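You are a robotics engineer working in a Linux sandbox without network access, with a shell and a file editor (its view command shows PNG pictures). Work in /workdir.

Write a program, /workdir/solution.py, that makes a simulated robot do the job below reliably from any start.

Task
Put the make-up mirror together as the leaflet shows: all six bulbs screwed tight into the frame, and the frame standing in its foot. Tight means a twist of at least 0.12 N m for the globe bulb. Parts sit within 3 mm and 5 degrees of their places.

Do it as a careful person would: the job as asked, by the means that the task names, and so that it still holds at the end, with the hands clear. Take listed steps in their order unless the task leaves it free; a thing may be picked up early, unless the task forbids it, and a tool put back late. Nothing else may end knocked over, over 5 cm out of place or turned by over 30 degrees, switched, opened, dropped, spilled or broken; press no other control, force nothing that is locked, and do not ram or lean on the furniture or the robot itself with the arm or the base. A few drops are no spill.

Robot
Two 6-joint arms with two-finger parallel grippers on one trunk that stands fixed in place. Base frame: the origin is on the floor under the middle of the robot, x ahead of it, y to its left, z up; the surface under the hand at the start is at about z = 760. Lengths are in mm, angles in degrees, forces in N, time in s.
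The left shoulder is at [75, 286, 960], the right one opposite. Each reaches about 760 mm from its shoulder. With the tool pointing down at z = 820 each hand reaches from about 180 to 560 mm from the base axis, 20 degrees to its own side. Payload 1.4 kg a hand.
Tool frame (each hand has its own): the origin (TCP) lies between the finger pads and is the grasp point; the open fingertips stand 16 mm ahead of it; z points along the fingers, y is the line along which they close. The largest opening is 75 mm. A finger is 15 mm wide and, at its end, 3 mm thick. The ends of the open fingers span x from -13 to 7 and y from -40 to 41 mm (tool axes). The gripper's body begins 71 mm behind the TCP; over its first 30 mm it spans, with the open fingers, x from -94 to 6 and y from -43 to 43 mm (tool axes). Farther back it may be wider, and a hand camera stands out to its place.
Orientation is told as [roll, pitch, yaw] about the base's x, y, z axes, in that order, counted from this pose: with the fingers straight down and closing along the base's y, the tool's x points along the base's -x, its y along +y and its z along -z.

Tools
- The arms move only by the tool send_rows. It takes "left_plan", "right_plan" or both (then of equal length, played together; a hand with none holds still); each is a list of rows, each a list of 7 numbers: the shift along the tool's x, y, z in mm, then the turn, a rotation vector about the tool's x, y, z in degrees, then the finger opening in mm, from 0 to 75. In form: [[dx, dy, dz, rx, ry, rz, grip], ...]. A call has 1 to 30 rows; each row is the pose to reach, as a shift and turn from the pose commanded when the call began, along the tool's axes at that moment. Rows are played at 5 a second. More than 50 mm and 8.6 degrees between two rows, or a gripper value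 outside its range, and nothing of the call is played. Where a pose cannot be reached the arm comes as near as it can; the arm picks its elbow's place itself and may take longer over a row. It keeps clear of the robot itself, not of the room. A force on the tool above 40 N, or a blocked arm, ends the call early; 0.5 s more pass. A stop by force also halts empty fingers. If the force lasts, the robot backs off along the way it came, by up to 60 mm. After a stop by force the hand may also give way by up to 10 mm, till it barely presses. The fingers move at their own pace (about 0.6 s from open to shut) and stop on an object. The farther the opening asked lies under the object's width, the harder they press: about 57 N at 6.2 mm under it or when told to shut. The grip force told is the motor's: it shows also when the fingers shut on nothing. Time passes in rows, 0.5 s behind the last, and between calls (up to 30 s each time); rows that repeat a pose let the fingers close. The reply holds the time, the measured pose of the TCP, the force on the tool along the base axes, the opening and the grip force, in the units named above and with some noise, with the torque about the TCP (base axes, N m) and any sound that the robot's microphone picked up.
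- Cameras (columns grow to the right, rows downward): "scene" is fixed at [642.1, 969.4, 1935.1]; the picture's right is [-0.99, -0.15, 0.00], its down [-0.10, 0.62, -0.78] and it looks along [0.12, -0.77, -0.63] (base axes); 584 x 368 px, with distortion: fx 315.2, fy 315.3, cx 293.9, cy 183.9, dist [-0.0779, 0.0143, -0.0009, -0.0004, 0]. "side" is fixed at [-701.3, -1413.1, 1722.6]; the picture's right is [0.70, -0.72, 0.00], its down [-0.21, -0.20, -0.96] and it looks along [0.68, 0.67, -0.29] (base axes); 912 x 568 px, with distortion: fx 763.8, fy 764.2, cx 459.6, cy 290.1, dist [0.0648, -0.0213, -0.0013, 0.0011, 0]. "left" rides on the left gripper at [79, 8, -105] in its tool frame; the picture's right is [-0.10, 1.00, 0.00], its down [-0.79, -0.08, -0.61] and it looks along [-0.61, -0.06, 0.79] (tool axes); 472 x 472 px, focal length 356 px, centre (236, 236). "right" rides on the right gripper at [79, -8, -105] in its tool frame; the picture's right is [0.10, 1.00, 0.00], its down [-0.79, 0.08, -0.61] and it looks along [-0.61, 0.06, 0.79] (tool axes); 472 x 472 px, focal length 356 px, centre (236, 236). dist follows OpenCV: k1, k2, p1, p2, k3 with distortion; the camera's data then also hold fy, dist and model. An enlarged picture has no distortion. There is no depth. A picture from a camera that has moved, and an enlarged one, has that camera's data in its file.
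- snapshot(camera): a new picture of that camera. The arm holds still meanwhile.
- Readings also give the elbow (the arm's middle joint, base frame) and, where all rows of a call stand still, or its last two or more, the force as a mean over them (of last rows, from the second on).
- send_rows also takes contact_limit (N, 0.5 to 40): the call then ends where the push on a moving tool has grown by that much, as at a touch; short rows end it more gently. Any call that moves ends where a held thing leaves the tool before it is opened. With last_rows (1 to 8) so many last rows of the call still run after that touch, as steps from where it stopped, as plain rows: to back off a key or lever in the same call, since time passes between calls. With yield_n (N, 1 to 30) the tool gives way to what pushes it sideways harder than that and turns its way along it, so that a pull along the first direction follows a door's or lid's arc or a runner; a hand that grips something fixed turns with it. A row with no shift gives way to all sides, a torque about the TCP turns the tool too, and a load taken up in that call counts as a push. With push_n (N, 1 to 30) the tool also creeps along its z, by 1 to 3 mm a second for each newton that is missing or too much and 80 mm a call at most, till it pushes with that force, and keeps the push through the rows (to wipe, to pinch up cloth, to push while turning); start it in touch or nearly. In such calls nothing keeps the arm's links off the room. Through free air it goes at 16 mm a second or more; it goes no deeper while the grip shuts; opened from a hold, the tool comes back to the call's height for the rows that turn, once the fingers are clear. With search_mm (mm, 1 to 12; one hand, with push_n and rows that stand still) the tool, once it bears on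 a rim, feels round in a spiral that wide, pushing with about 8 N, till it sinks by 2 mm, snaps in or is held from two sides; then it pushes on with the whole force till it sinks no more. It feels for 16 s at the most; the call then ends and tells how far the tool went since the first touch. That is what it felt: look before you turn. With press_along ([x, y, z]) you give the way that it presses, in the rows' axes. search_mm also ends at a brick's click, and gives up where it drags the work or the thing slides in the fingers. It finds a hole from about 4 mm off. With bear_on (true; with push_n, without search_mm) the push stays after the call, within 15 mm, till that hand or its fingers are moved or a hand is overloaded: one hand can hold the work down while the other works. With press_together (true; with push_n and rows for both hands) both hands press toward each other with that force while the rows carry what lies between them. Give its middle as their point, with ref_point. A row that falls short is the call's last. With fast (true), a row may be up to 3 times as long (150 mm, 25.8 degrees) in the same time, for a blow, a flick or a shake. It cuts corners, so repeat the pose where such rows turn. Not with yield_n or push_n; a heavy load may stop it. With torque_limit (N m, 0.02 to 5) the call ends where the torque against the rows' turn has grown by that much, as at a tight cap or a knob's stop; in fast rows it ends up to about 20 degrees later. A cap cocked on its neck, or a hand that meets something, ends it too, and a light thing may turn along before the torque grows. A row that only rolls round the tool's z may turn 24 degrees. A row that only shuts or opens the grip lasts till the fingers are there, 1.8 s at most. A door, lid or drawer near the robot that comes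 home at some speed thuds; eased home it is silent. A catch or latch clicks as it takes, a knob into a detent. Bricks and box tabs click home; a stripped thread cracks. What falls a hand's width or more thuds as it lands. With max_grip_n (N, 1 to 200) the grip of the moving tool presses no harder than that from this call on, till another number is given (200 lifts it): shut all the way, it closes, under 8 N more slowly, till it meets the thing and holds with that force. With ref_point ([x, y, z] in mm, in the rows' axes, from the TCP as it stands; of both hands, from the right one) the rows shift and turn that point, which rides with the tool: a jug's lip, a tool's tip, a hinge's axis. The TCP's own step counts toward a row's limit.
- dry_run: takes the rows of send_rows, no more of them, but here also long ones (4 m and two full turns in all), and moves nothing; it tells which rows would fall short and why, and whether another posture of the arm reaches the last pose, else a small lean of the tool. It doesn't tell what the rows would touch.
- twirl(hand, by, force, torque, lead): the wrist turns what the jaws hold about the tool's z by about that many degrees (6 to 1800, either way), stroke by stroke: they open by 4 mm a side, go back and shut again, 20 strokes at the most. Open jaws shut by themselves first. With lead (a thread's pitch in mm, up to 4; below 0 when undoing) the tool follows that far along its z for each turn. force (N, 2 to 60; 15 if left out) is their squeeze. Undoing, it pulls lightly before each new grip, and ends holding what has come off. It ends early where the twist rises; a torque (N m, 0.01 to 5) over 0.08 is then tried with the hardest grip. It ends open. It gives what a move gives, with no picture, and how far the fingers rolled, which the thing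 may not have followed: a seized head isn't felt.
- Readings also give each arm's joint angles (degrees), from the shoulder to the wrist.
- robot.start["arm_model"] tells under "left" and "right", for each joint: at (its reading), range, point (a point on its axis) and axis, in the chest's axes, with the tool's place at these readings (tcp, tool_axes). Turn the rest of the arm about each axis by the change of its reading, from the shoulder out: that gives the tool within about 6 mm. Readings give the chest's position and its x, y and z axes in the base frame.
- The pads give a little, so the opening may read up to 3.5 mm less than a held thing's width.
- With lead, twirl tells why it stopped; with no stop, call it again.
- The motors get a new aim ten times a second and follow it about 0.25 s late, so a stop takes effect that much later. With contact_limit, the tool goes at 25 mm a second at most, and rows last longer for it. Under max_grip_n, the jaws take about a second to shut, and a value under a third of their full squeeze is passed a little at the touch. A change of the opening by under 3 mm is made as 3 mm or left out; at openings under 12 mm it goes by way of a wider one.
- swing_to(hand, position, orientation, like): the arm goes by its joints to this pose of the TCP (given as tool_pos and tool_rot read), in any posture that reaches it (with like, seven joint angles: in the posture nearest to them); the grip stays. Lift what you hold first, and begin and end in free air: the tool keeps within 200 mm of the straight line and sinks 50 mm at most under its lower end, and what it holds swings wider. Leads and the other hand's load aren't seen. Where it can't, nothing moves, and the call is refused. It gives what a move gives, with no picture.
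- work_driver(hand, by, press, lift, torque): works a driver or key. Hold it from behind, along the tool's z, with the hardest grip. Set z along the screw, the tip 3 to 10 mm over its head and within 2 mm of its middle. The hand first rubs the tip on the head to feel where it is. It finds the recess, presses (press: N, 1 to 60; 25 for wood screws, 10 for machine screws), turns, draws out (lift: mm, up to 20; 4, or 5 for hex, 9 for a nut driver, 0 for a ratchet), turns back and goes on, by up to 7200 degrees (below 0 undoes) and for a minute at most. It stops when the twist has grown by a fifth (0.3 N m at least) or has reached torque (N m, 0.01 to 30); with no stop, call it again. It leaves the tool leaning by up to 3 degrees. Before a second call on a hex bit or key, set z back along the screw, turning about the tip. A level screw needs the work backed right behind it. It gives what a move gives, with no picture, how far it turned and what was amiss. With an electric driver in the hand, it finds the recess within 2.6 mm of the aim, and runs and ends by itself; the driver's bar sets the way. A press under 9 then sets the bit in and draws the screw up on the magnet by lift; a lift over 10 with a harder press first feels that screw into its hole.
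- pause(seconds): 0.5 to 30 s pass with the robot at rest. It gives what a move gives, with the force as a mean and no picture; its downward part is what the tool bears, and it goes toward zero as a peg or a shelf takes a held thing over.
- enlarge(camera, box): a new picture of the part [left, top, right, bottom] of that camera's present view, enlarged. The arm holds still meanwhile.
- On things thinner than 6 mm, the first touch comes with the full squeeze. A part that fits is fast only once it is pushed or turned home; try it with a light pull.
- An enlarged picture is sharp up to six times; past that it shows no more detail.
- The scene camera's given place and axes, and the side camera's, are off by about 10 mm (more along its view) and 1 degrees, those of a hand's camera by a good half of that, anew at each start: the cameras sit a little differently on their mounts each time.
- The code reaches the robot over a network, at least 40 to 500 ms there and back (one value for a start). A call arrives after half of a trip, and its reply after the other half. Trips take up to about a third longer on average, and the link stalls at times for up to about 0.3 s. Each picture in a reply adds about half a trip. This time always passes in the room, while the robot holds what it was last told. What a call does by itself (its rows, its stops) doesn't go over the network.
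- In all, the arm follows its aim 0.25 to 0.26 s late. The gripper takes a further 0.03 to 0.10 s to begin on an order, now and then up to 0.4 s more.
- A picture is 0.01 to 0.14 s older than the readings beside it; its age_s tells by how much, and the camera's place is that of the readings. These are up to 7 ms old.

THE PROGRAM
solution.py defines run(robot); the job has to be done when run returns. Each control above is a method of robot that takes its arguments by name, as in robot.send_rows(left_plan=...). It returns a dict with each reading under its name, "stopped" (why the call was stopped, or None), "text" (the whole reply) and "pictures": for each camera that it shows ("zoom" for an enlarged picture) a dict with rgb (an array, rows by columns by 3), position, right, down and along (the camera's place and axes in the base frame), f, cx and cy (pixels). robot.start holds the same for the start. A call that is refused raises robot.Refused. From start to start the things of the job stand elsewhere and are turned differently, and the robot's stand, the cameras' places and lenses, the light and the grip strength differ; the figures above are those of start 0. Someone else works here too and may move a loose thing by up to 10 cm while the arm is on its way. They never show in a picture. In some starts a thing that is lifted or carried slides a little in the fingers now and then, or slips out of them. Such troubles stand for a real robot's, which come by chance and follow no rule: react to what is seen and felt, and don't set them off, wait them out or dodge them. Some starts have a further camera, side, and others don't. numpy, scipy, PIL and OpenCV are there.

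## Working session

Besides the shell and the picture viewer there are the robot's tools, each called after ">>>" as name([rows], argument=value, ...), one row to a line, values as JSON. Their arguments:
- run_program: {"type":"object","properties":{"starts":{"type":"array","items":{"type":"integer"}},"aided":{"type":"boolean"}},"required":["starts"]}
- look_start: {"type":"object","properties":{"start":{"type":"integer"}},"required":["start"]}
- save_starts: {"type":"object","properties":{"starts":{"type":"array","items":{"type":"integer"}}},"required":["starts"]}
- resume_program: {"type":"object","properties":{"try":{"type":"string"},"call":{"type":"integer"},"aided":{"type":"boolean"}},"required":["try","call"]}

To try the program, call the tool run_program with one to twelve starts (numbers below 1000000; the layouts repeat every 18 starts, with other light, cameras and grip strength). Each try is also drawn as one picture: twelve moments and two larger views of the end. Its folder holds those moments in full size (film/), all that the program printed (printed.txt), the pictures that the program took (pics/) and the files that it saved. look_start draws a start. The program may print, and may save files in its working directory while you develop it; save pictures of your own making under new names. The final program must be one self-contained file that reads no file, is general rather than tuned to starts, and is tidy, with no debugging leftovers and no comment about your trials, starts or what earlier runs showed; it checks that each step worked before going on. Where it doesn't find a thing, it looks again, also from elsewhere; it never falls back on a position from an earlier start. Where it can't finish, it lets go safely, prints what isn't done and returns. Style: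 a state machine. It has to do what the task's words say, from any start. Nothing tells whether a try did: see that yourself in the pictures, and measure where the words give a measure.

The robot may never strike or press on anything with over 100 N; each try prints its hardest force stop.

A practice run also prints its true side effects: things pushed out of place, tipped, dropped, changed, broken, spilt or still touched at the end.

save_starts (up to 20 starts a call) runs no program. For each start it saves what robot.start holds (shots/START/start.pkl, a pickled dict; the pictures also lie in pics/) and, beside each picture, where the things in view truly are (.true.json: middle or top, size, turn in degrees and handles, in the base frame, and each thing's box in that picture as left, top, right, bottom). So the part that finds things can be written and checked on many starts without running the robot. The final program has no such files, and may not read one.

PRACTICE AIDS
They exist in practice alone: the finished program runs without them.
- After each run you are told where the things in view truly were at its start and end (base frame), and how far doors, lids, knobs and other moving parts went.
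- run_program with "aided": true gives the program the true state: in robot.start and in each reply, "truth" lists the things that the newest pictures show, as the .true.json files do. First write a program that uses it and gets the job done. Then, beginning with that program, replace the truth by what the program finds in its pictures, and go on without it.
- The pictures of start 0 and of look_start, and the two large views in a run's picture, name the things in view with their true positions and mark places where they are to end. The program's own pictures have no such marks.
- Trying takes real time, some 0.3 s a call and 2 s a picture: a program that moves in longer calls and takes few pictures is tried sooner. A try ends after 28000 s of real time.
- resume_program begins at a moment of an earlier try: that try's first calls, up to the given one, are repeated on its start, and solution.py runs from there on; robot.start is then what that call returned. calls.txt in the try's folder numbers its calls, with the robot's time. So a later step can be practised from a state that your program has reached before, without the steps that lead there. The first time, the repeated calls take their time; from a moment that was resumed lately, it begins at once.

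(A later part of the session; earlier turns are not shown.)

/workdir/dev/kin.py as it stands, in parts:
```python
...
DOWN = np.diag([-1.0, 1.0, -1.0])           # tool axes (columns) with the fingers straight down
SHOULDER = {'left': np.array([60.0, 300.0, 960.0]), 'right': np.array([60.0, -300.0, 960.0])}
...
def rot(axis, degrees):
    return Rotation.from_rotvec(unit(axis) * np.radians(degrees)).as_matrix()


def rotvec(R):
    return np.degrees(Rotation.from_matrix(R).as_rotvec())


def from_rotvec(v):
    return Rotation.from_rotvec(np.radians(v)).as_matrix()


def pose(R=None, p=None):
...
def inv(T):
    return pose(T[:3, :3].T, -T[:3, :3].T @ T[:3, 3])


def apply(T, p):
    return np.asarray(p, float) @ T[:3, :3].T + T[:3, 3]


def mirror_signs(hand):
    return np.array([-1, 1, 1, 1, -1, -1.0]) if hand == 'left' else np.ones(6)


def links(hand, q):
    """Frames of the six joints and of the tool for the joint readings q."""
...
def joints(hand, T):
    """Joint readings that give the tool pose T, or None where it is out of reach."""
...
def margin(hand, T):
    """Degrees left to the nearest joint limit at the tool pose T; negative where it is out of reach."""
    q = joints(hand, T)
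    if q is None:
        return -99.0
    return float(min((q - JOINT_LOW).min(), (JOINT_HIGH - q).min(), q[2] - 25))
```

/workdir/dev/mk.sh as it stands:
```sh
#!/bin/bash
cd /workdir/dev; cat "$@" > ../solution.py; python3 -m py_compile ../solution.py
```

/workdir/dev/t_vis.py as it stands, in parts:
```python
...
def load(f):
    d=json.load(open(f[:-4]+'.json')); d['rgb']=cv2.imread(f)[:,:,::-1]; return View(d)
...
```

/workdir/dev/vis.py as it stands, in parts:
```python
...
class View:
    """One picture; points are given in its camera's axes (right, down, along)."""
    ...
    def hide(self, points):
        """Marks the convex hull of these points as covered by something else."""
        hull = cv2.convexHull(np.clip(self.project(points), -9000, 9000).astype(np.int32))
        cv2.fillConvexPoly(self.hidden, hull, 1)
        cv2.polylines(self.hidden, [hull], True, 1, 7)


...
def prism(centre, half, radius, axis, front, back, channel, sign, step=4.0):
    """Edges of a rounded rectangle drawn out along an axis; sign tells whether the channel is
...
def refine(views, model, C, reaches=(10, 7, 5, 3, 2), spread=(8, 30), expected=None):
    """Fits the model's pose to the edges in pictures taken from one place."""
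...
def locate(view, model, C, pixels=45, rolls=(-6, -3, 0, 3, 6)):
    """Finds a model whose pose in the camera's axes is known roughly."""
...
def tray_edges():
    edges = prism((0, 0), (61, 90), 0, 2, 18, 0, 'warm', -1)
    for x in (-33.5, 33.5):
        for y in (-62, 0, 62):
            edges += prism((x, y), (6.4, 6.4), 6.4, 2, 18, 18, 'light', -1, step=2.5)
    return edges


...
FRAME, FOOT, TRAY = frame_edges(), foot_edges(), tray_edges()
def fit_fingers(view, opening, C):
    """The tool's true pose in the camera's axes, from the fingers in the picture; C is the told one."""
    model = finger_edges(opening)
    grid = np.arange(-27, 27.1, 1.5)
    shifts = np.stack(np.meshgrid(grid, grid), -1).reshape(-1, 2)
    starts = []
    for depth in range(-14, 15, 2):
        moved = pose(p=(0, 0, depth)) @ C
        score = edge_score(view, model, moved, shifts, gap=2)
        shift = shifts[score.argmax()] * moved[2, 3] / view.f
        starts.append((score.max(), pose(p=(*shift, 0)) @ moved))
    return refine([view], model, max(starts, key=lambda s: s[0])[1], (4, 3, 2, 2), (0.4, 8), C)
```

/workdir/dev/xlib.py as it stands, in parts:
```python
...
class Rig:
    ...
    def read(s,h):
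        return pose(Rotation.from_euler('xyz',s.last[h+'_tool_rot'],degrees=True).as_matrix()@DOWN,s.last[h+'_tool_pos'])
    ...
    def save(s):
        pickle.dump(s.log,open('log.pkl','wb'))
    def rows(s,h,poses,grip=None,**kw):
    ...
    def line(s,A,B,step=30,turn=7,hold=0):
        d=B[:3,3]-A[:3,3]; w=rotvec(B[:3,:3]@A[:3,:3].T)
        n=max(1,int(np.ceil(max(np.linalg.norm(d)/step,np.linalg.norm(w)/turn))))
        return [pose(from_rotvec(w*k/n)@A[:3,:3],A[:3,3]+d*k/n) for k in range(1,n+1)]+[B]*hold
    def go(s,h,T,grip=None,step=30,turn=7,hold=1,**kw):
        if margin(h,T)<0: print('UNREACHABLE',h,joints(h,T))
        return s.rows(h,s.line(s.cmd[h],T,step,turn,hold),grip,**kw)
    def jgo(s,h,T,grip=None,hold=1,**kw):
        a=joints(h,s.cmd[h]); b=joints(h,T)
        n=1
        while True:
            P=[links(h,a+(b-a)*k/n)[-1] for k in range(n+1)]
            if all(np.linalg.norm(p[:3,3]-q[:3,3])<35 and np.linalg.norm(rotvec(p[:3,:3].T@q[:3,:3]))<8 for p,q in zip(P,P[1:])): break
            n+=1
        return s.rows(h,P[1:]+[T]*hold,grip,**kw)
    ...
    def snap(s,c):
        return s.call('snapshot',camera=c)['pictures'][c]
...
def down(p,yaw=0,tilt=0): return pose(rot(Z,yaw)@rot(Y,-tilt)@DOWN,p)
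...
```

View /workdir/tmp/a.png

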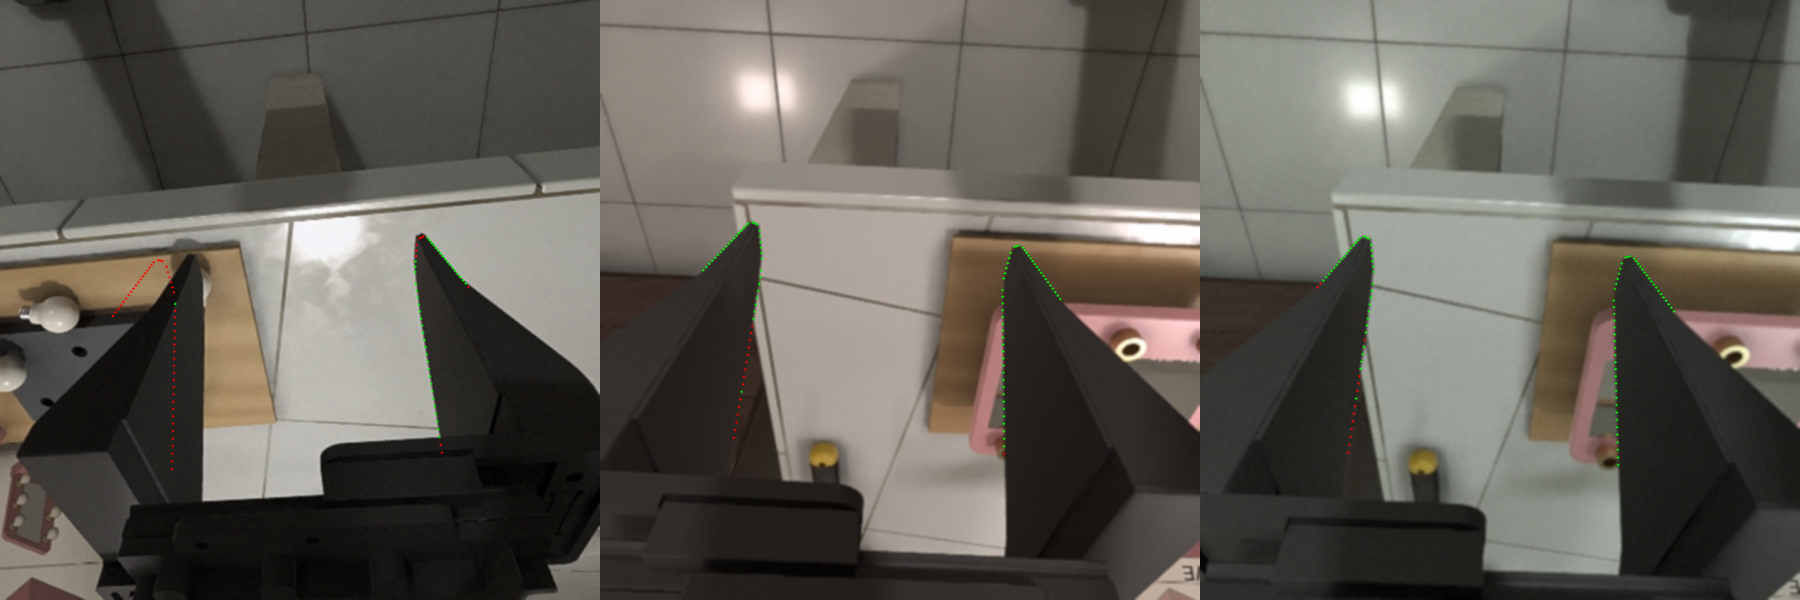

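```bash
cd /workdir/dev; python3 - <<'E'
s=open('vis.py').read()
s=s.replace("""    for depth in range(-14, 15, 2):
        moved = pose(p=(0, 0, depth)) @ C
""","""    for depth in range(104, 162, 2):
        moved = pose(C[:3, :3], (0, 0, depth))
""").replace("grid = np.arange(-27, 27.1, 1.5)","grid = np.arange(-36, 36.1, 2.0)").replace("(4, 3, 2, 2), (0.4, 8), C)","(5, 4, 3, 2, 2), (0.4, 30), C)")
s=s.replace("""    edges = prism((0, 0), (61, 90), 0, 2, 18, 0, 'warm', -1)
    for x in (-33.5, 33.5):
        for y in (-62, 0, 62):
            edges += prism((x, y), (6.4, 6.4), 6.4, 2, 18, 18, 'light', -1, step=2.5)""","""    edges = prism((0, 0), (63.2, 93), 0, 2, 18, 0, 'warm', -1)
    for x in (-34.6, 34.6):
        for y in (-64, 0, 64):
            edges += prism((x, y), (6.6, 6.6), 6.6, 2, 18, 18, 'light', -1, step=2.5)""")
open('vis.py','w').write(s)
E
python3 t_vis.py | sed -n '14,16p;29,34p'
cat > xlib2.py <<'E'
def aim(h,target,dist,yaw,tilt,row=110,mar=4):
    while tilt<80:
        R=rot(Z,yaw)@rot(Y,-tilt)@DOWN
        a=np.radians(37.7)+np.arctan((row-236)/356)
        p=np.array(target)-R@(np.array([79,0,-105])+dist*np.array([-np.sin(a),0,np.cos(a)]))
        if margin(h,pose(R,p))>mar: return pose(R,p)
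        tilt+=3
def hide_hand(v,eye,opening):
    for s in(1,-1):
        P=np.array([[-8,0,16],[5,0,17],[5,3,17],[6,8,-11],[6,0,-71],[-94,0,-71],[6,32,-60],[-94,8,-71]],float)
        P[:,1]=(P[:,1]+opening/2)*s
        v.hide(apply(eye,P[[0,1,2,3,4,5]])); v.hide(apply(eye,P[[0,3,4,5,6,7]]))
    v.hide(apply(eye,[[x,y,z] for x in(-94,4) for y in(-70,70) for z in(-62,-75)]))
class Rig2(Rig):
    def __init__(s,robot):
        super().__init__(robot)
        s.eye={};s.warp={}
        for h in('left','right'):
            v=View(s.snap(h)); f=fit_fingers(v,s.last[h+'_opening'],inv(v.told)@s.read(h)); s.eye[h]=f.C; s.warp[h]=np.eye(4)
            print('eye',h,f.share,f.C[:3,3])
    def tool(s,h): return s.warp[h]@s.read(h)
    def cam(s,h): return s.tool(h)@inv(s.eye[h])
    def view(s,h):
        v=View(s.snap(h)); hide_hand(v,s.eye[h],s.last[h+'_opening']); return v
    def mark(s,h,M,W,v=None,coarse=True):
        v=v or s.view(h); C=inv(s.cam(h))@W
        f=locate(v,M,C) if coarse else refine([v],M,C)
        s.warp[h]=W@inv(f.C)@s.eye[h]@inv(s.read(h))
        s.log[-1].update(true=s.tool(h),hand=h,share=f.share,count=f.count,cov=f.covariance)
        print(f'  mark {h} {f.share:.2f} {f.count}',s.tool(h)[:3,3]-s.read(h)[:3,3],rotvec(s.warp[h][:3,:3]))
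        return f
    def to(s,h,T,j=False,**kw): return (s.jgo if j else s.go)(h,inv(s.warp[h])@T,**kw)
    def settle(s,h,T,tol=.7,n=4,gain=1,**kw):
        for i in range(n):
            M=s.tool(h); d=T[:3,3]-M[:3,3]; w=rotvec(T[:3,:3]@M[:3,:3].T)
            print('   settle',d,w,s.last[h+'_ft_force'])
            if np.linalg.norm(d)<tol and np.linalg.norm(w)<tol: break
            Wi=s.warp[h][:3,:3].T;C=s.cmd[h]
            s.go(h,pose(from_rotvec(Wi@w*gain)@C[:3,:3],C[:3,3]+Wi@d*gain),**kw)
    def bye(s): pickle.dump({'eye':s.eye,'warp':s.warp,'cmd':s.cmd,'grip':s.grip},open('state.pkl','wb'))
LYING=np.column_stack([-Z,X,-Y])
def run(robot):
    g=Rig2(robot)
    try: main(g)
    finally: g.save(); g.bye()
E
cat > e2.py <<'E'
def main(g):
    tr=g.r.start['truth']
    fr=np.array([t for t in tr if 'frame' in t['name']][0]['centre']); B=fr+[0,238,0]
    WF=pose(LYING,(fr[0],fr[1]-22.5,812)); WO=pose(None,(B[0]+60,B[1],769))
    rng=np.random.default_rng(1)
    h='right'
    for i in range(14):
        T=aim(h,WF[:3,3],rng.uniform(250,330),rng.uniform(-80,80),rng.uniform(0,35),row=130)
        if T is None: continue
        g.jgo(h,T,hold=1); g.mark(h,FRAME,WF)
        if i<4: g.settle(h,g.warp[h]@T,tol=.4,n=5); g.mark(h,FRAME,WF)
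    T=g.cmd[h].copy()
    for ax in(X,Y,Z):
        for k in list(range(1,7))+list(range(5,-7,-1))+list(range(-5,1)):
            g.rows(h,[pose(T[:3,:3],T[:3,3]+ax*k)]); print('step',ax,k,g.read(h)[:3,3]-T[:3,3],g.last[h+'_ft_force'])
            if abs(k) in(6,3): g.mark(h,FRAME,WF,coarse=False)
    g.jgo(h,down([300,-400,1000]))
    h='left'
    for i in range(12):
        T=aim(h,WO[:3,3]+[0,0,20],rng.uniform(240,300),rng.uniform(-80,30),rng.uniform(0,45),row=110)
        if T is None or T[2,3]<880: continue
        g.jgo(h,T,hold=1); g.mark(h,FOOT,WO)
E
./mk.sh kin.py vis.py xlib.py xlib2.py e2.py
```

```text
13 [  78.    8. -104.] [-4.67  1.3  11.05] [-0.05 -0.03 -0.41] 0.97 | [  80.   -8. -105.] [-0.82 -1.06 -7.61] [-0.04 -0.04 -0.54] 0.87 | 
14 [  79.    7. -104.] [ 3.14 -5.29 -4.96] [-0.12 -0.11 -0.28] 0.96 | [  79.   -7. -105.] [-3.45 -4.82 -7.61] [ 0.14 -0.02  0.01] 0.84 | 
15 [ 69.   6. -89.] [ 1.58 -5.95 31.66] [ 0.04 -0.01 -0.04] 0.99 | [  79.   -7. -104.] [-2.13  0.11 12.31] [-0.07  0.03  0.01] 0.96 | 
0.86 214 [-0.57  2.25 -1.27] [11.73  9.16 -9.49] [0.33 0.29 0.15 0.1  0.14 0.34] 0.12
0.74 169 [ 0.22  1.88 -1.18] [ 7.99 12.06 -9.85] [0.4  0.37 0.17 0.13 0.17 0.58] 0.12
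0.90 215 [ 0.01  1.78 -0.98] [ 7.32  1.01 -8.21] [0.36 0.28 0.15 0.1  0.16 0.4 ] 0.12
0.94 234 [ 0.56  2.08 -1.41] [12.55 10.59 -9.63] [0.19 0.21 0.13 0.1  0.13 0.35] 0.12
0.95 237 [ 2.39  1.48 -1.55] [15.27 12.71 -8.61] [0.12 0.18 0.11 0.11 0.13 0.37] 0.12
```

>>> run_program(starts=[0,7], aided=true)

```text
start 0: the program ran to its end; ended at 159 s after 165 calls; force stops 0; side effects: none; picture: runs/006_start0/film.png
truly, at the start (base frame, mm): pink mirror frame middle [415.0, -308.0, 818.0], turned 180.0 degrees; globe bulb middle [417.0, 321.0, 782.0], turned 10.0 degrees; globe bulb middle [315.0, 122.0, 783.0], turned -58.0 degrees; globe bulb middle [320.0, 279.0, 785.0], turned 38.0 degrees; globe bulb middle [499.0, 134.0, 783.0], turned 52.0 degrees; globe bulb middle [381.0, -57.0, 786.0], turned 96.0 degrees; globe bulb middle [317.0, -59.0, 786.0], turned -93.0 degrees; mirror kit board middle [415.0, -70.0, 782.0], turned -90.0 degrees; pink mirror foot middle [475.0, -70.0, 785.0], turned -90.0 degrees; mirror kit leaflet middle [643.0, -70.0, 893.0], turned -90.0 degrees
truly, at the end (base frame, mm): pink mirror frame middle [415.0, -308.0, 818.0], turned 180.0 degrees; globe bulb middle [417.0, 321.0, 782.0], turned 10.0 degrees; globe bulb middle [315.0, 122.0, 783.0], turned -58.0 degrees; globe bulb middle [320.0, 279.0, 785.0], turned 38.0 degrees; globe bulb middle [499.0, 134.0, 783.0], turned 52.0 degrees; globe bulb middle [381.0, -57.0, 786.0], turned 96.0 degrees; globe bulb middle [317.0, -59.0, 786.0], turned -93.0 degrees; mirror kit board middle [415.0, -70.0, 782.0], turned -90.0 degrees; pink mirror foot middle [475.0, -70.0, 785.0], turned -90.0 degrees; mirror kit leaflet middle [643.0, -70.0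, 893.0], turned -90.0 degrees; eye pencil middle [769.0, -168.0, 835.0], turned -89.0 degrees; lipstick cap middle [787.0, -69.0, 816.0], turned 172.0 degrees; lipstick cap middle [788.0, -44.0, 806.0], turned 174.0 degrees; lip crayon middle [794.0, -167.0, 827.0], turned -91.0 degrees; lipstick cap middle [812.0, -47.0, 808.0], turned 169.0 degrees; blusher brush middle [814.0, -171.0, 833.0], turned -89.0 degrees
0 [-1.26 -2.09 -1.84] [-0.9, -1.1, -1.7]
step [0. 0. 1.] 1 [-1.16 -1.69 -1.74] [-0.4, -0.9, -1.6]
step [0. 0. 1.] 2 [-1.16 -1.69 -1.54] [-0.9, -0.6, -1.9]
step [0. 0. 1.] 3 [-1.06 -1.69 -1.54] [-1.0, -0.8, -2.6]
  mark right 0.74 343 [-2.74 -0.67  0.54] [ 0.5  -0.85  0.29]
step [0. 0. 1.] 4 [-0.96 -0.79 -0.44] [-0.2, -0.9, -2.3]
step [0. 0. 1.] 5 [-1.56 -0.79 -0.54] [0.5, -0.5, -2.8]
step [0. 0. 1.] 6 [-1.06 -0.89  0.76] [-0.2, 0.6, -2.3]
  mark right 0.75 349 [-2.62 -0.69  0.55] [ 0.51 -0.9   0.34]
step [0. 0. 1.] 5 [-0.96 -0.59  0.76] [-0.1, -1.2, -0.4]
step [0. 0. 1.] 4 [-0.96 -0.59  0.76] [0.7, -1.2, -1.2]
step [0. 0. 1.] 3 [-0.96 -0.59  0.86] [1.7, -1.8, -0.4]
  mark right 0.75 349 [-2.59 -0.95  0.69] [ 0.56 -0.76  0.29]
step [0. 0. 1.] 2 [-0.76 -0.59  0.76] [0.6, -1.0, 0.6]
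step [0. 0. 1.] 1 [-0.56 -1.09  0.86] [0.3, -0.5, 1.2]
step [0. 0. 1.] 0 [ 0.24 -0.99  0.76] [2.0, -1.2, 1.0]
step [0. 0. 1.] -1 [ 0.64 -1.19  0.66] [1.0, -1.0, 1.6]
step [0. 0. 1.] -2 [ 0.24 -1.29 -0.54] [0.6, -0.7, 1.8]
step [0. 0. 1.] -3 [ 0.14 -1.49 -1.24] [1.2, -1.3, 3.6]
  mark right 0.76 352 [-2.57 -0.19  0.61] [ 0.58 -0.83  0.32]
step [0. 0. 1.] -4 [ 0.04 -1.09 -1.34] [1.0, -1.0, 0.9]
step [0. 0. 1.] -5 [ 0.54 -1.09 -2.74] [0.8, -1.4, 2.0]
step [0. 0. 1.] -6 [ 0.44 -1.09 -2.74] [0.7, -0.5, 1.8]
  mark right 0.74 343 [-2.55 -0.75  0.5 ] [ 0.57 -0.96  0.31]
step [0. 0. 1.] -5 [ 0.44 -0.99 -2.84] [0.2, -1.5, 2.1]
step [0. 0. 1.] -4 [ 0.34 -1.19 -2.74] [-0.2, 0.5, -0.6]
step [0. 0. 1.] -3 [ 0.34 -1.09 -2.84] [0.4, -0.2, 0.6]
  mark right 0.74 342 [-2.59 -0.61  0.62] [ 0.59 -0.91  0.31]
step [0. 0. 1.] -2 [ 0.34 -0.99 -2.74] [-0.8, -0.3, 0.1]
step [0. 0. 1.] -1 [ 0.34 -0.99 -2.74] [-0.6, 0.1, -1.2]
step [0. 0. 1.] 0 [ 0.04 -0.89 -2.74] [0.0, -0.5, -1.5]
  mark left 0.98 196 [-1.22 10.25 -8.77] [ 1.64  0.97 -2.02]
  mark left 0.99 209 [ 0.07 12.71 -9.71] [ 2.48  1.08 -1.95]
  mark left 0.99 212 [ 0.55 12.53 -8.63] [ 3.07  1.84 -1.39]
  mark left 0.96 206 [-1.92  9.93 -8.22] [ 1.24  0.95 -1.8 ]
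  mark left 1.00 197 [-0.73  9.21 -6.47] [ 0.78  0.96 -1.62]
  mark left 1.00 213 [ 0.04 11.91 -8.37] [ 3.26  1.68 -1.37]
  mark left 0.98 208 [-0.34  9.61 -5.57] [ 0.82  1.68 -1.53]
  mark left 1.00 214 [-0.17 12.16 -8.49] [ 3.05  1.74 -1.38]
  mark left 0.99 211 [ -1.09  11.95 -10.74] [ 3.08  1.46 -1.95]
  mark left 0.93 188 [-0.59 10.   -5.52] [ 0.98  1.47 -1.72]
  mark left 0.97 208 [-0.7  12.34 -8.2 ] [ 1.92  1.34 -1.85]
  mark left 0.97 202 [  1.68  13.23 -10.88] [ 3.36  1.35 -1.67]

start 7: the program ran to its end; ended at 173 s after 165 calls; force stops 0; side effects: none; picture: runs/006_start7/film.png
truly, at the start (base frame, mm): pink mirror frame middle [415.0, -208.0, 818.0], turned 180.0 degrees; globe bulb middle [323.0, 241.0, 783.0], turned -63.0 degrees; globe bulb middle [310.0, 90.0, 783.0], turned -162.0 degrees; globe bulb middle [311.0, 336.0, 786.0], turned 112.0 degrees; globe bulb middle [495.0, 402.0, 786.0], turned -141.0 degrees; globe bulb middle [385.0, 403.0, 786.0], turned 118.0 degrees; globe bulb middle [384.0, 2.0, 786.0], turned -60.0 degrees; mirror kit board middle [415.0, 30.0, 782.0], turned -90.0 degrees; pink mirror foot middle [475.0, 30.0, 785.0], turned -90.0 degrees; mirror kit leaflet middle [643.0, 30.0, 893.0], turned -90.0 degrees
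truly, at the end (base frame, mm): pink mirror frame middle [415.0, -208.0, 818.0], turned 180.0 degrees; globe bulb middle [323.0, 241.0, 783.0], turned -63.0 degrees; globe bulb middle [310.0, 90.0, 783.0], turned -162.0 degrees; globe bulb middle [311.0, 336.0, 786.0], turned 112.0 degrees; globe bulb middle [495.0, 402.0, 786.0], turned -141.0 degrees; globe bulb middle [385.0, 403.0, 786.0], turned 118.0 degrees; globe bulb middle [384.0, 2.0, 786.0], turned -60.0 degrees; mirror kit board middle [415.0, 30.0, 782.0], turned -90.0 degrees; pink mirror foot middle [475.0, 30.0, 785.0], turned -90.0 degrees; mirror kit leaflet middle [643.0, 30.0, 893.0], turned -90.0 degrees; slim lipstick cap middle [786.0, 7.0, 828.0], turned 170.0 degrees; lipstick cap middle [787.0, 31.0, 816.0], turned 172.0 degrees; lipstick cap middle [788.0, 56.0, 806.0], turned 174.0 degrees; lipstick cap middle [813.0, 27.0, 814.0], turned 176.0 degrees; lipstick cap middle [812.0, 53.0, 808.0], turned 169.0 degrees; lipstick middle [813.0, 27.0, 793.0], turned 176.0 degrees
 [-1.76 -0.99 -0.04] [-1.6, -1.2, -0.4]
step [0. 0. 1.] 1 [-1.76 -0.99  0.06] [-1.6, -1.6, -1.5]
step [0. 0. 1.] 2 [-1.66 -0.99  0.16] [-2.6, -0.4, -2.1]
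step [0. 0. 1.] 3 [-1.46 -1.19  0.26] [-2.4, -0.7, -1.7]
  mark right 0.76 358 [-4.21 -0.82 -1.24] [ 3.46  1.32 -2.25]
step [0. 0. 1.] 4 [-2.26 -0.99  0.46] [-1.2, -1.1, -2.6]
step [0. 0. 1.] 5 [-1.86 -0.89  0.86] [-1.5, -0.3, -1.6]
step [0. 0. 1.] 6 [-1.26 -0.89  2.06] [-2.0, -0.7, -1.7]
  mark right 0.77 359 [-4.21 -1.03 -1.52] [ 3.48  1.39 -2.25]
step [0. 0. 1.] 5 [-1.16 -0.79  2.16] [-1.6, -0.9, -2.8]
step [0. 0. 1.] 4 [-1.16 -0.79  2.16] [0.0, -0.3, -0.2]
step [0. 0. 1.] 3 [-1.06 -0.79  2.16] [0.1, -1.0, -0.8]
  mark right 0.75 352 [-4.33 -1.08 -1.51] [ 3.47  1.31 -2.23]
step [0. 0. 1.] 2 [-1.06 -0.69  2.16] [-0.5, -0.6, 0.7]
step [0. 0. 1.] 1 [-1.06 -0.69  2.06] [-0.8, -0.8, -0.1]
step [0. 0. 1.] 0 [-0.36 -0.49  2.06] [-0.2, -0.5, 1.7]
step [0. 0. 1.] -1 [-0.26  0.71  2.16] [0.3, -1.1, 1.7]
step [0. 0. 1.] -2 [-0.76  0.31  0.86] [1.2, 0.4, 2.3]
step [0. 0. 1.] -3 [0.14 0.11 0.66] [0.8, -0.2, 1.8]
  mark right 0.76 352 [-4.28 -0.9  -1.13] [ 3.51  1.37 -2.05]
step [0. 0. 1.] -4 [-0.26 -0.29 -0.24] [-0.8, 0.0, -0.2]
step [0. 0. 1.] -5 [-0.26  0.01 -0.44] [-0.6, -0.6, 1.3]
step [0. 0. 1.] -6 [-0.06 -0.09 -1.34] [0.5, 0.1, 1.9]
  mark right 0.74 346 [-4.25 -0.75 -1.33] [ 3.5   1.36 -2.03]
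step [0. 0. 1.] -5 [-0.16 -0.09 -1.44] [0.8, -0.2, 1.9]
step [0. 0. 1.] -4 [-0.16 -0.09 -2.04] [-1.3, -0.3, 0.5]
step [0. 0. 1.] -3 [-0.16 -0.19 -1.94] [-1.6, 0.1, -0.6]
  mark right 0.74 346 [-4.18 -0.57 -1.21] [ 3.48  1.43 -2.04]
step [0. 0. 1.] -2 [-0.16 -0.19 -1.94] [-0.8, -0.1, -0.8]
step [0. 0. 1.] -1 [-0.36  0.11 -1.94] [-1.7, -0.6, -1.6]
step [0. 0. 1.] 0 [-1.16 -0.09 -1.94] [-1.8, -0.1, -2.1]
  mark left 0.97 174 [-6.07 -2.01  7.42] [-1.   -3.32 -0.78]
  mark left 0.98 190 [-7.29 -4.39  6.1 ] [-1.42 -2.65 -0.67]
  mark left 0.97 207 [-7.94 -6.73  3.58] [-1.76 -1.68 -0.69]
  mark left 1.00 193 [-5.18 -1.84  6.2 ] [-0.95 -3.5  -0.83]
  mark left 1.00 178 [-4.28 -1.55  6.17] [-0.82 -3.46 -0.69]
  mark left 0.98 210 [-8.17 -7.61  2.09] [-1.72 -2.07 -0.48]
  mark left 0.91 168 [-3.4  -3.    4.48] [-0.94 -3.22 -0.59]
  mark left 1.00 214 [-7.35 -6.55  2.19] [-1.57 -2.17 -0.51]
  mark left 0.99 211 [-8.18 -5.52  5.15] [-1.52 -1.99 -0.71]
  mark left 1.00 178 [-4.38 -3.34  4.01] [-1.42 -3.07 -0.86]
  mark left 0.99 198 [-6.78 -3.76  4.57] [-1.34 -2.75 -0.63]
  mark left 0.95 190 [-8.97 -5.12  5.78] [-1.64 -1.89 -0.93]
```

```bash
cd /workdir; head -62 runs/006_start7/printed.txt | cut -c1-120; grep step runs/006_start7/printed.txt | head -24 | cut -c6-
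```

```text
eye left 0.9901960784313726 [  1.35   0.42 129.16]
eye right 0.9215686274509803 [  2.51   0.   133.1 ]
  mark right 0.80 334 [-4.48 -3.14 -1.14] [ 2.82  1.47 -3.51]
   settle [ 2.3  -0.68 -1.4 ] [ 0.7  -0.29  0.24] [-6.7, -1.1, -3.1]
   settle [ 0.57 -0.13 -0.13] [-0.09 -0.07 -0.14] [-4.3, -0.4, -1.8]
   settle [-0.74 -0.15 -0.1 ] [-0.2   0.19 -0.  ] [-1.8, -0.5, 0.6]
   settle [-0.75 -0.35 -0.11] [-0.07  0.25 -0.09] [-1.7, -0.4, 0.4]
   settle [-0.73 -0.06 -0.1 ] [-0.07  0.24  0.01] [0.3, -0.1, 1.1]
  mark right 0.82 335 [-4.4  -3.04 -0.76] [ 2.85  1.42 -3.4 ]
  mark right 0.88 420 [-2.72 -1.28 -1.14] [ 2.24  1.04 -3.23]
   settle [-0.28 -0.77  1.14] [-0.23 -0.7  -0.08] [6.7, 2.4, 3.7]
   settle [ 1.42 -0.65  0.61] [ 0.15 -0.1  -0.46] [3.3, 1.3, 2.8]
   settle [1.06 0.07 0.65] [ 0.07 -0.07  0.11] [1.5, 1.4, 0.8]
   settle [0.98 0.38 0.66] [ 0.07 -0.07  0.11] [-0.3, 0.6, -1.1]
   settle [0.96 0.08 0.65] [0.13 0.01 0.12] [-1.1, -1.1, -1.5]
  mark right 0.87 417 [-3.16 -0.2  -1.06] [ 2.38  0.91 -3.03]
  mark right 0.88 427 [-3.9  -0.21 -1.31] [ 2.74  1.1  -2.68]
   settle [-0.39  0.16  0.78] [ 0.33 -0.58  0.4 ] [4.5, 3.5, 2.2]
   settle [ 0.39 -0.06  0.25] [-0.04  0.17  0.25] [3.2, 2.6, 1.4]
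   settle [ 0.08 -0.13  0.05] [-0.11  0.33 -0.38] [4.3, 3.3, 3.1]
   settle [0.09 0.06 0.16] [-0.05  0.2  -0.35] [-0.3, 0.0, -0.9]
   settle [1.2  0.31 0.26] [ 0.05 -0.15 -0.2 ] [-2.5, -1.2, -2.4]
  mark right 0.87 419 [-3.55 -0.81 -0.88] [ 2.78  1.16 -2.71]
  mark right 0.85 354 [-3.87 -0.71 -0.1 ] [ 3.07  1.61 -2.65]
   settle [ 0.58 -0.38 -3.89] [0.34 0.33 0.23] [-1.3, 0.3, 0.7]
   settle [-0.39 -0.03 -0.03] [0.25 0.14 0.06] [-3.2, -0.6, 1.4]
  mark right 0.85 358 [-3.88 -1.21 -0.23] [ 3.23  1.61 -2.61]
  mark right 0.88 367 [-3.89 -2.27 -0.47] [ 3.06  1.5  -3.44]
  mark right 0.87 365 [-0.36 -1.76 -0.8 ] [ 1.93  0.66 -3.65]
  mark right 0.85 372 [-2.61 -2.92 -3.4 ] [ 2.44  0.72 -2.99]
  mark right 0.76 367 [-4.07 -0.39 -2.77] [ 3.14  1.11 -1.59]
  mark right 0.83 394 [-3.75  0.67 -0.14] [ 3.27  1.21 -2.69]
  mark right 0.84 380 [-1.58 -5.01 -4.17] [ 2.07  0.43 -3.29]
  mark right 0.85 374 [-0.99 -1.53 -2.37] [ 1.7   0.51 -3.37]
  mark right 0.82 403 [-3.77  0.86 -2.22] [ 3.51  1.21 -1.9 ]
  mark right 0.73 296 [-3.23 -1.73 -0.08] [ 2.81  1.33 -2.89]
  mark right 0.73 340 [-4.28  0.11 -1.37] [ 3.44  1.47 -2.04]
step [1. 0. 0.] 1 [ 0.84  0.71 -0.64] [2.5, 1.2, 0.4]
step [1. 0. 0.] 2 [ 0.84 -0.09 -0.84] [1.6, 1.5, 0.8]
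step [1. 0. 0.] 3 [ 0.84 -0.09 -0.84] [1.0, 0.8, 1.3]
  mark right 0.70 325 [-4.23  0.06 -1.25] [ 3.49  1.43 -2.02]
step [1. 0. 0.] 4 [ 0.94 -0.09 -0.94] [-2.0, 0.0, -0.4]
step [1. 0. 0.] 5 [ 1.04 -0.19 -1.14] [-2.8, 0.8, 0.0]
step [1. 0. 0.] 6 [ 1.54 -0.19 -1.94] [-2.6, 0.3, -0.4]
  mark right 0.73 343 [-4.66  0.12 -1.37] [ 3.47  1.42 -1.99]
step [1. 0. 0.] 5 [ 1.54 -0.19 -1.84] [-1.5, 1.1, -1.4]
step [1. 0. 0.] 4 [ 1.54 -0.19 -1.74] [-0.3, 0.6, -0.1]
step [1. 0. 0.] 3 [ 1.44  0.21 -1.64] [1.7, 0.8, 0.1]
  mark right 0.75 353 [-4.42 -0.3  -1.58] [ 3.46  1.42 -2.11]
step [1. 0. 0.] 2 [ 1.34  0.71 -1.64] [3.2, 0.7, 0.0]
step [1. 0. 0.] 1 [ 1.44  0.21 -1.14] [3.0, 0.3, 0.5]
step [1. 0. 0.] 0 [1.34 0.41 0.06] [4.3, 0.4, 1.5]
step [1. 0. 0.] -1 [1.34 0.71 0.96] [3.8, -0.3, 2.5]
step [1. 0. 0.] -2 [-1.16  0.41 -0.14] [3.6, 0.7, 1.2]
step [1. 0. 0.] -3 [-1.26  0.41 -0.14] [2.6, 0.4, 0.9]
  mark right 0.75 353 [-4.22 -0.65 -1.45] [ 3.45  1.46 -2.04]
step [1. 0. 0.] -4 [-2.36 -0.19  0.06] [-0.2, 0.6, -0.5]
step [1. 0. 0.] -5 [-2.46  0.01  0.16] [4.5, 0.4, 0.6]
step [1. 0. 0.] -6 [-2.86 -0.19  1.16] [4.2, 0.5, 1.4]
  mark right 0.76 357 [-4.22 -0.2  -1.54] [ 3.48  1.48 -1.97]
step [1. 0. 0.] -5 [-2.86 -0.29  0.96] [0.2, 0.7, 0.2]
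step [1. 0. 0.] -4 [-2.86 -0.39  0.86] [0.6, 0.4, 1.2]
[1. 0. 0.] 1 [ 0.84  0.71 -0.64] [2.5, 1.2, 0.4]
[1. 0. 0.] 2 [ 0.84 -0.09 -0.84] [1.6, 1.5, 0.8]
[1. 0. 0.] 3 [ 0.84 -0.09 -0.84] [1.0, 0.8, 1.3]
[1. 0. 0.] 4 [ 0.94 -0.09 -0.94] [-2.0, 0.0, -0.4]
[1. 0. 0.] 5 [ 1.04 -0.19 -1.14] [-2.8, 0.8, 0.0]
[1. 0. 0.] 6 [ 1.54 -0.19 -1.94] [-2.6, 0.3, -0.4]
[1. 0. 0.] 5 [ 1.54 -0.19 -1.84] [-1.5, 1.1, -1.4]
[1. 0. 0.] 4 [ 1.54 -0.19 -1.74] [-0.3, 0.6, -0.1]
[1. 0. 0.] 3 [ 1.44  0.21 -1.64] [1.7, 0.8, 0.1]
[1. 0. 0.] 2 [ 1.34  0.71 -1.64] [3.2, 0.7, 0.0]
[1. 0. 0.] 1 [ 1.44  0.21 -1.14] [3.0, 0.3, 0.5]
[1. 0. 0.] 0 [1.34 0.41 0.06] [4.3, 0.4, 1.5]
[1. 0. 0.] -1 [1.34 0.71 0.96] [3.8, -0.3, 2.5]
[1. 0. 0.] -2 [-1.16  0.41 -0.14] [3.6, 0.7, 1.2]
[1. 0. 0.] -3 [-1.26  0.41 -0.14] [2.6, 0.4, 0.9]
[1. 0. 0.] -4 [-2.36 -0.19  0.06] [-0.2, 0.6, -0.5]
[1. 0. 0.] -5 [-2.46  0.01  0.16] [4.5, 0.4, 0.6]
[1. 0. 0.] -6 [-2.86 -0.19  1.16] [4.2, 0.5, 1.4]
[1. 0. 0.] -5 [-2.86 -0.29  0.96] [0.2, 0.7, 0.2]
[1. 0. 0.] -4 [-2.86 -0.39  0.86] [0.6, 0.4, 1.2]
[1. 0. 0.] -3 [-2.86  0.41  0.96] [-1.1, -1.0, -1.3]
[1. 0. 0.] -2 [-2.86  0.31  0.76] [-3.2, -1.3, -0.2]
[1. 0. 0.] -1 [-2.76 -0.49 -0.34] [-2.7, 0.3, -0.3]
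[1. 0. 0.] 0 [-2.96  0.01 -1.04] [-2.5, 0.7, -1.2]
```

```bash
cd /workdir/dev; cat > an1.py <<'E'
from kin import *
import pickle,sys,cv2
from scipy.optimize import least_squares
np.set_printoptions(precision=2,suppress=True,linewidth=200)
def toolpose(d,h): return pose(Rotation.from_euler('xyz',d[h+'_tool_rot'],degrees=True).as_matrix()@DOWN,d[h+'_tool_pos'])
im=np.full((800,1800,3),255,np.uint8)
for ri,run in enumerate(('006_start0','006_start7')):
    L=pickle.load(open(f'../runs/{run}/log.pkl','rb'))
    for h,col in(('right',(0,0,255)),('left',(255,0,0))):
        prev=None;D=[]
        for e in L:
            q=joints(h,toolpose(e,h))
            if e['call']=='send_rows' and h+'_plan' in e['kw'] and prev is not None:
                c=joints(h,e['cmd'][h]); D.append((q-prev,c-q,q-np.delete(e[h+'_joint angles'],2)))
            prev=q
        D=np.array(D); print(run,h,'ik-vs-reading',D[:,2].mean(0),D[:,2].std(0))
        for j in range(6):
            o=np.array([150+300*j,200+400*ri])
            cv2.line(im,tuple(o-[140,0]),tuple(o+[140,0]),(0,0,0));cv2.line(im,tuple(o-[0,190]),tuple(o+[0,190]),(0,0,0))
            for k in(-1,-.5,.5,1): cv2.line(im,tuple(o+[-140,int(k*130)]),tuple(o+[140,int(k*130)]),(200,200,200))
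            for m,l in zip(D[:,0,j],D[:,1,j]): cv2.circle(im,tuple((o+[np.arcsinh(m*3)*25,-l*130]).astype(int)),2,col,-1)
        S=[e for e in L if e.get('hand')==h]
        def model(x,q,T):
            F=links(h,q)
            # gravity torques
            pts=[(1,apply(F[1],(0,0,132)),1.4),(2,apply(F[2],(120,0,50)),1.0),(3,apply(F[3],(50,0,10)),.45),(4,apply(F[4],(30,0,0)),.4),(5,apply(F[6],(-35,0,-90)),.7)]
            ax=[F[i][:3,:3]@a for i,a in enumerate((Z,Y,Y,Y,-Z,X))]
            tau=np.array([sum(np.cross(p-F[j][:3,3],-Z*m*9.81e-3)@ax[j] for i,p,m in pts if i>=j) for j in range(6)])
            dq=(x[:6]+x[6:12]*tau)*mirror_signs(h)
            return pose(None,SHOULDER[h])@pose(from_rotvec(x[12:15]),x[15:18])@pose(None,-SHOULDER[h])@links(h,q+dq)[-1]@inv(F[-1])@T@pose(from_rotvec(x[18:21]),x[21:24]),tau
        def res(x,sig):
            out=[]
            for e in S:
                T=toolpose(e,h);P=model(x,joints(h,T),T)[0];E=e['true']
                out+=[*(P[:3,3]-E[:3,3])/.7,*rotvec(P[:3,:3]@E[:3,:3].T)/.2]
            return np.r_[out,x/sig]
        for name,sig in(('off',np.r_[[2]*6,[1e-3]*18]),('off+tool',np.r_[[2]*6,[1e-3]*12,[.5]*3,[1.5]*3]),('off+base+tool',np.r_[[2]*6,[1e-3]*6,[1]*3,[5]*3,[.5]*3,[1.5]*3]),('off+flex+tool',np.r_[[2]*6,[.3]*3,[1.5]*3,[1e-3]*6,[.5]*3,[1.5]*3]),('all',np.r_[[2]*6,[.3]*3,[1.5]*3,[1]*3,[5]*3,[.5]*3,[1.5]*3])):
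            r=least_squares(res,np.zeros(24),args=(sig,));f=r.fun[:-24].reshape(-1,6)*([.7]*3+[.2]*3)
            print('  ',name,f.std(0),r.x[sig>.01])
cv2.imwrite('../tmp/a.png',im)
E
python3 an1.py
```

```text
006_start0 right ik-vs-reading [ 0.01  0.    0.01 -0.01 -0.01  0.  ] [0.04 0.05 0.05 0.05 0.05 0.06]
   off [0.7  1.01 0.48 0.16 0.08 0.14] [-0.56 -0.89  0.81 -0.33 -1.04 -0.74]
   off+tool [0.36 0.73 0.38 0.07 0.09 0.14] [-0.38 -0.48  0.69 -0.47 -0.93 -0.59  0.03 -0.22 -0.02  0.84 -0.2  -1.75]
   off+base+tool [0.35 0.7  0.36 0.08 0.09 0.13] [-0.56  0.27  0.88 -0.83 -0.8  -0.96  0.12 -0.72 -0.14 -0.5   2.43  1.72 -0.06 -0.05 -0.01  1.09 -0.53 -0.84]
   off+flex+tool [0.26 0.69 0.35 0.07 0.09 0.14] [-0.41 -0.78  0.55 -0.42 -0.95 -0.62  0.    0.04 -0.02  0.54 -0.07  0.    0.05 -0.23 -0.02  1.2  -0.23 -0.55]
   all [0.26 0.68 0.34 0.07 0.08 0.13] [-0.55 -0.11  0.73 -0.54 -0.88 -0.93 -0.    0.05 -0.02  0.54  0.47 -0.    0.03 -0.82 -0.14  0.17  1.9   0.15 -0.05 -0.1  -0.02  1.14 -0.42 -0.27]
006_start0 left ik-vs-reading [-0.   -0.    0.01 -0.   -0.01 -0.01] [0.03 0.07 0.1  0.08 0.04 0.04]
   off [0.68 0.52 1.26 0.31 0.35 0.21] [0.97 0.52 0.46 1.28 0.71 2.75]
   off+tool [0.69 0.66 1.23 0.11 0.12 0.2 ] [ 1.01  0.93 -0.1   1.87  0.72  2.56  0.13 -0.61  0.17 -0.45 -0.16 -0.7 ]
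   off+base+tool [0.57 0.55 0.36 0.09 0.1  0.1 ] [ 0.6   0.15  0.73  1.95  1.62  1.96  0.77 -0.83  0.15  5.66  0.09 -0.79  0.12 -0.59  0.1   0.95  0.21  0.11]
   off+flex+tool [0.64 0.54 1.22 0.15 0.12 0.2 ] [ 1.    0.67 -0.61  1.78  0.77  2.59  0.    0.03  0.06  0.35 -0.47 -0.02  0.08 -0.55  0.16  0.21  0.01 -0.11]
   all [0.57 0.53 0.35 0.07 0.09 0.09] [ 0.58 -0.13  0.21  2.09  1.59  1.94  0.    0.03  0.13 -0.17  0.3  -0.01  0.57 -1.06  0.15  6.34 -0.44 -1.75  0.14 -0.57  0.1   0.93  0.26  0.06]
006_start7 right ik-vs-reading [-0.01 -0.01  0.02 -0.01 -0.01 -0.01] [0.04 0.04 0.06 0.05 0.05 0.05]
   off [0.48 0.74 0.45 0.28 0.31 0.13] [-1.82 -0.18  0.41  0.47 -2.76  1.88]
   off+tool [0.38 0.62 0.45 0.09 0.12 0.13] [-1.55  0.16  0.12  0.65 -2.34  1.97 -0.46 -0.34  0.16  0.51 -0.47 -0.64]
   off+base+tool [0.34 0.56 0.32 0.1  0.08 0.13] [-0.87  0.33  0.62  0.36 -2.59  2.47 -0.18 -0.52 -0.22  2.16 -3.26  0.97 -0.27 -0.25  0.17  0.95 -0.18 -0.53]
   off+flex+tool [0.32 0.6  0.43 0.1  0.09 0.13] [-1.57  0.2   0.73  0.64 -2.4   1.92  0.   -0.01 -0.14  0.39 -0.51 -0.02 -0.38 -0.35  0.18  0.85 -0.65  0.11]
   all [0.26 0.57 0.28 0.08 0.08 0.13] [-0.86 -0.05  0.88  0.62 -2.65  2.47  0.    0.04 -0.08  0.56  0.76 -0.01 -0.22 -0.64 -0.22  3.14 -3.33  0.21 -0.26 -0.35  0.18  1.08 -0.26  0.63]
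006_start7 left ik-vs-reading [ 0.01 -0.02  0.01  0.01 -0.    0.01] [0.03 0.03 0.06 0.05 0.05 0.05]
   off [1.97 2.29 2.41 0.16 0.44 0.15] [-1.02 -3.03  3.85 -3.69 -0.25 -0.02]
   off+tool [0.67 1.04 2.43 0.17 0.16 0.17] [-0.86 -2.51  2.82 -3.24  0.29  0.12 -0.67 -0.01 -0.02  4.22  0.33 -0.81]
   off+base+tool [0.25 0.28 0.25 0.09 0.12 0.11] [ -0.14  -0.71   0.36  -3.11   0.8    0.38   0.74   0.01  -0.03 -13.09   3.31   1.4   -0.3    0.05   0.01   1.34   0.19  -0.22]
   off+flex+tool [0.45 0.89 0.79 0.23 0.18 0.19] [-0.86 -4.98  3.41 -2.96  0.21  0.08 -0.    0.24 -0.13  0.46  1.62 -0.03 -0.55 -0.2  -0.    4.36  0.1   1.61]
   all [0.23 0.24 0.25 0.08 0.11 0.12] [ -0.12  -1.76   0.38  -2.8    0.74   0.41  -0.     0.08   0.02   0.28   0.43  -0.02   0.57  -0.17  -0.03 -11.33   1.86  -1.53  -0.27   0.03   0.     1.56   0.25  -0.33]
```

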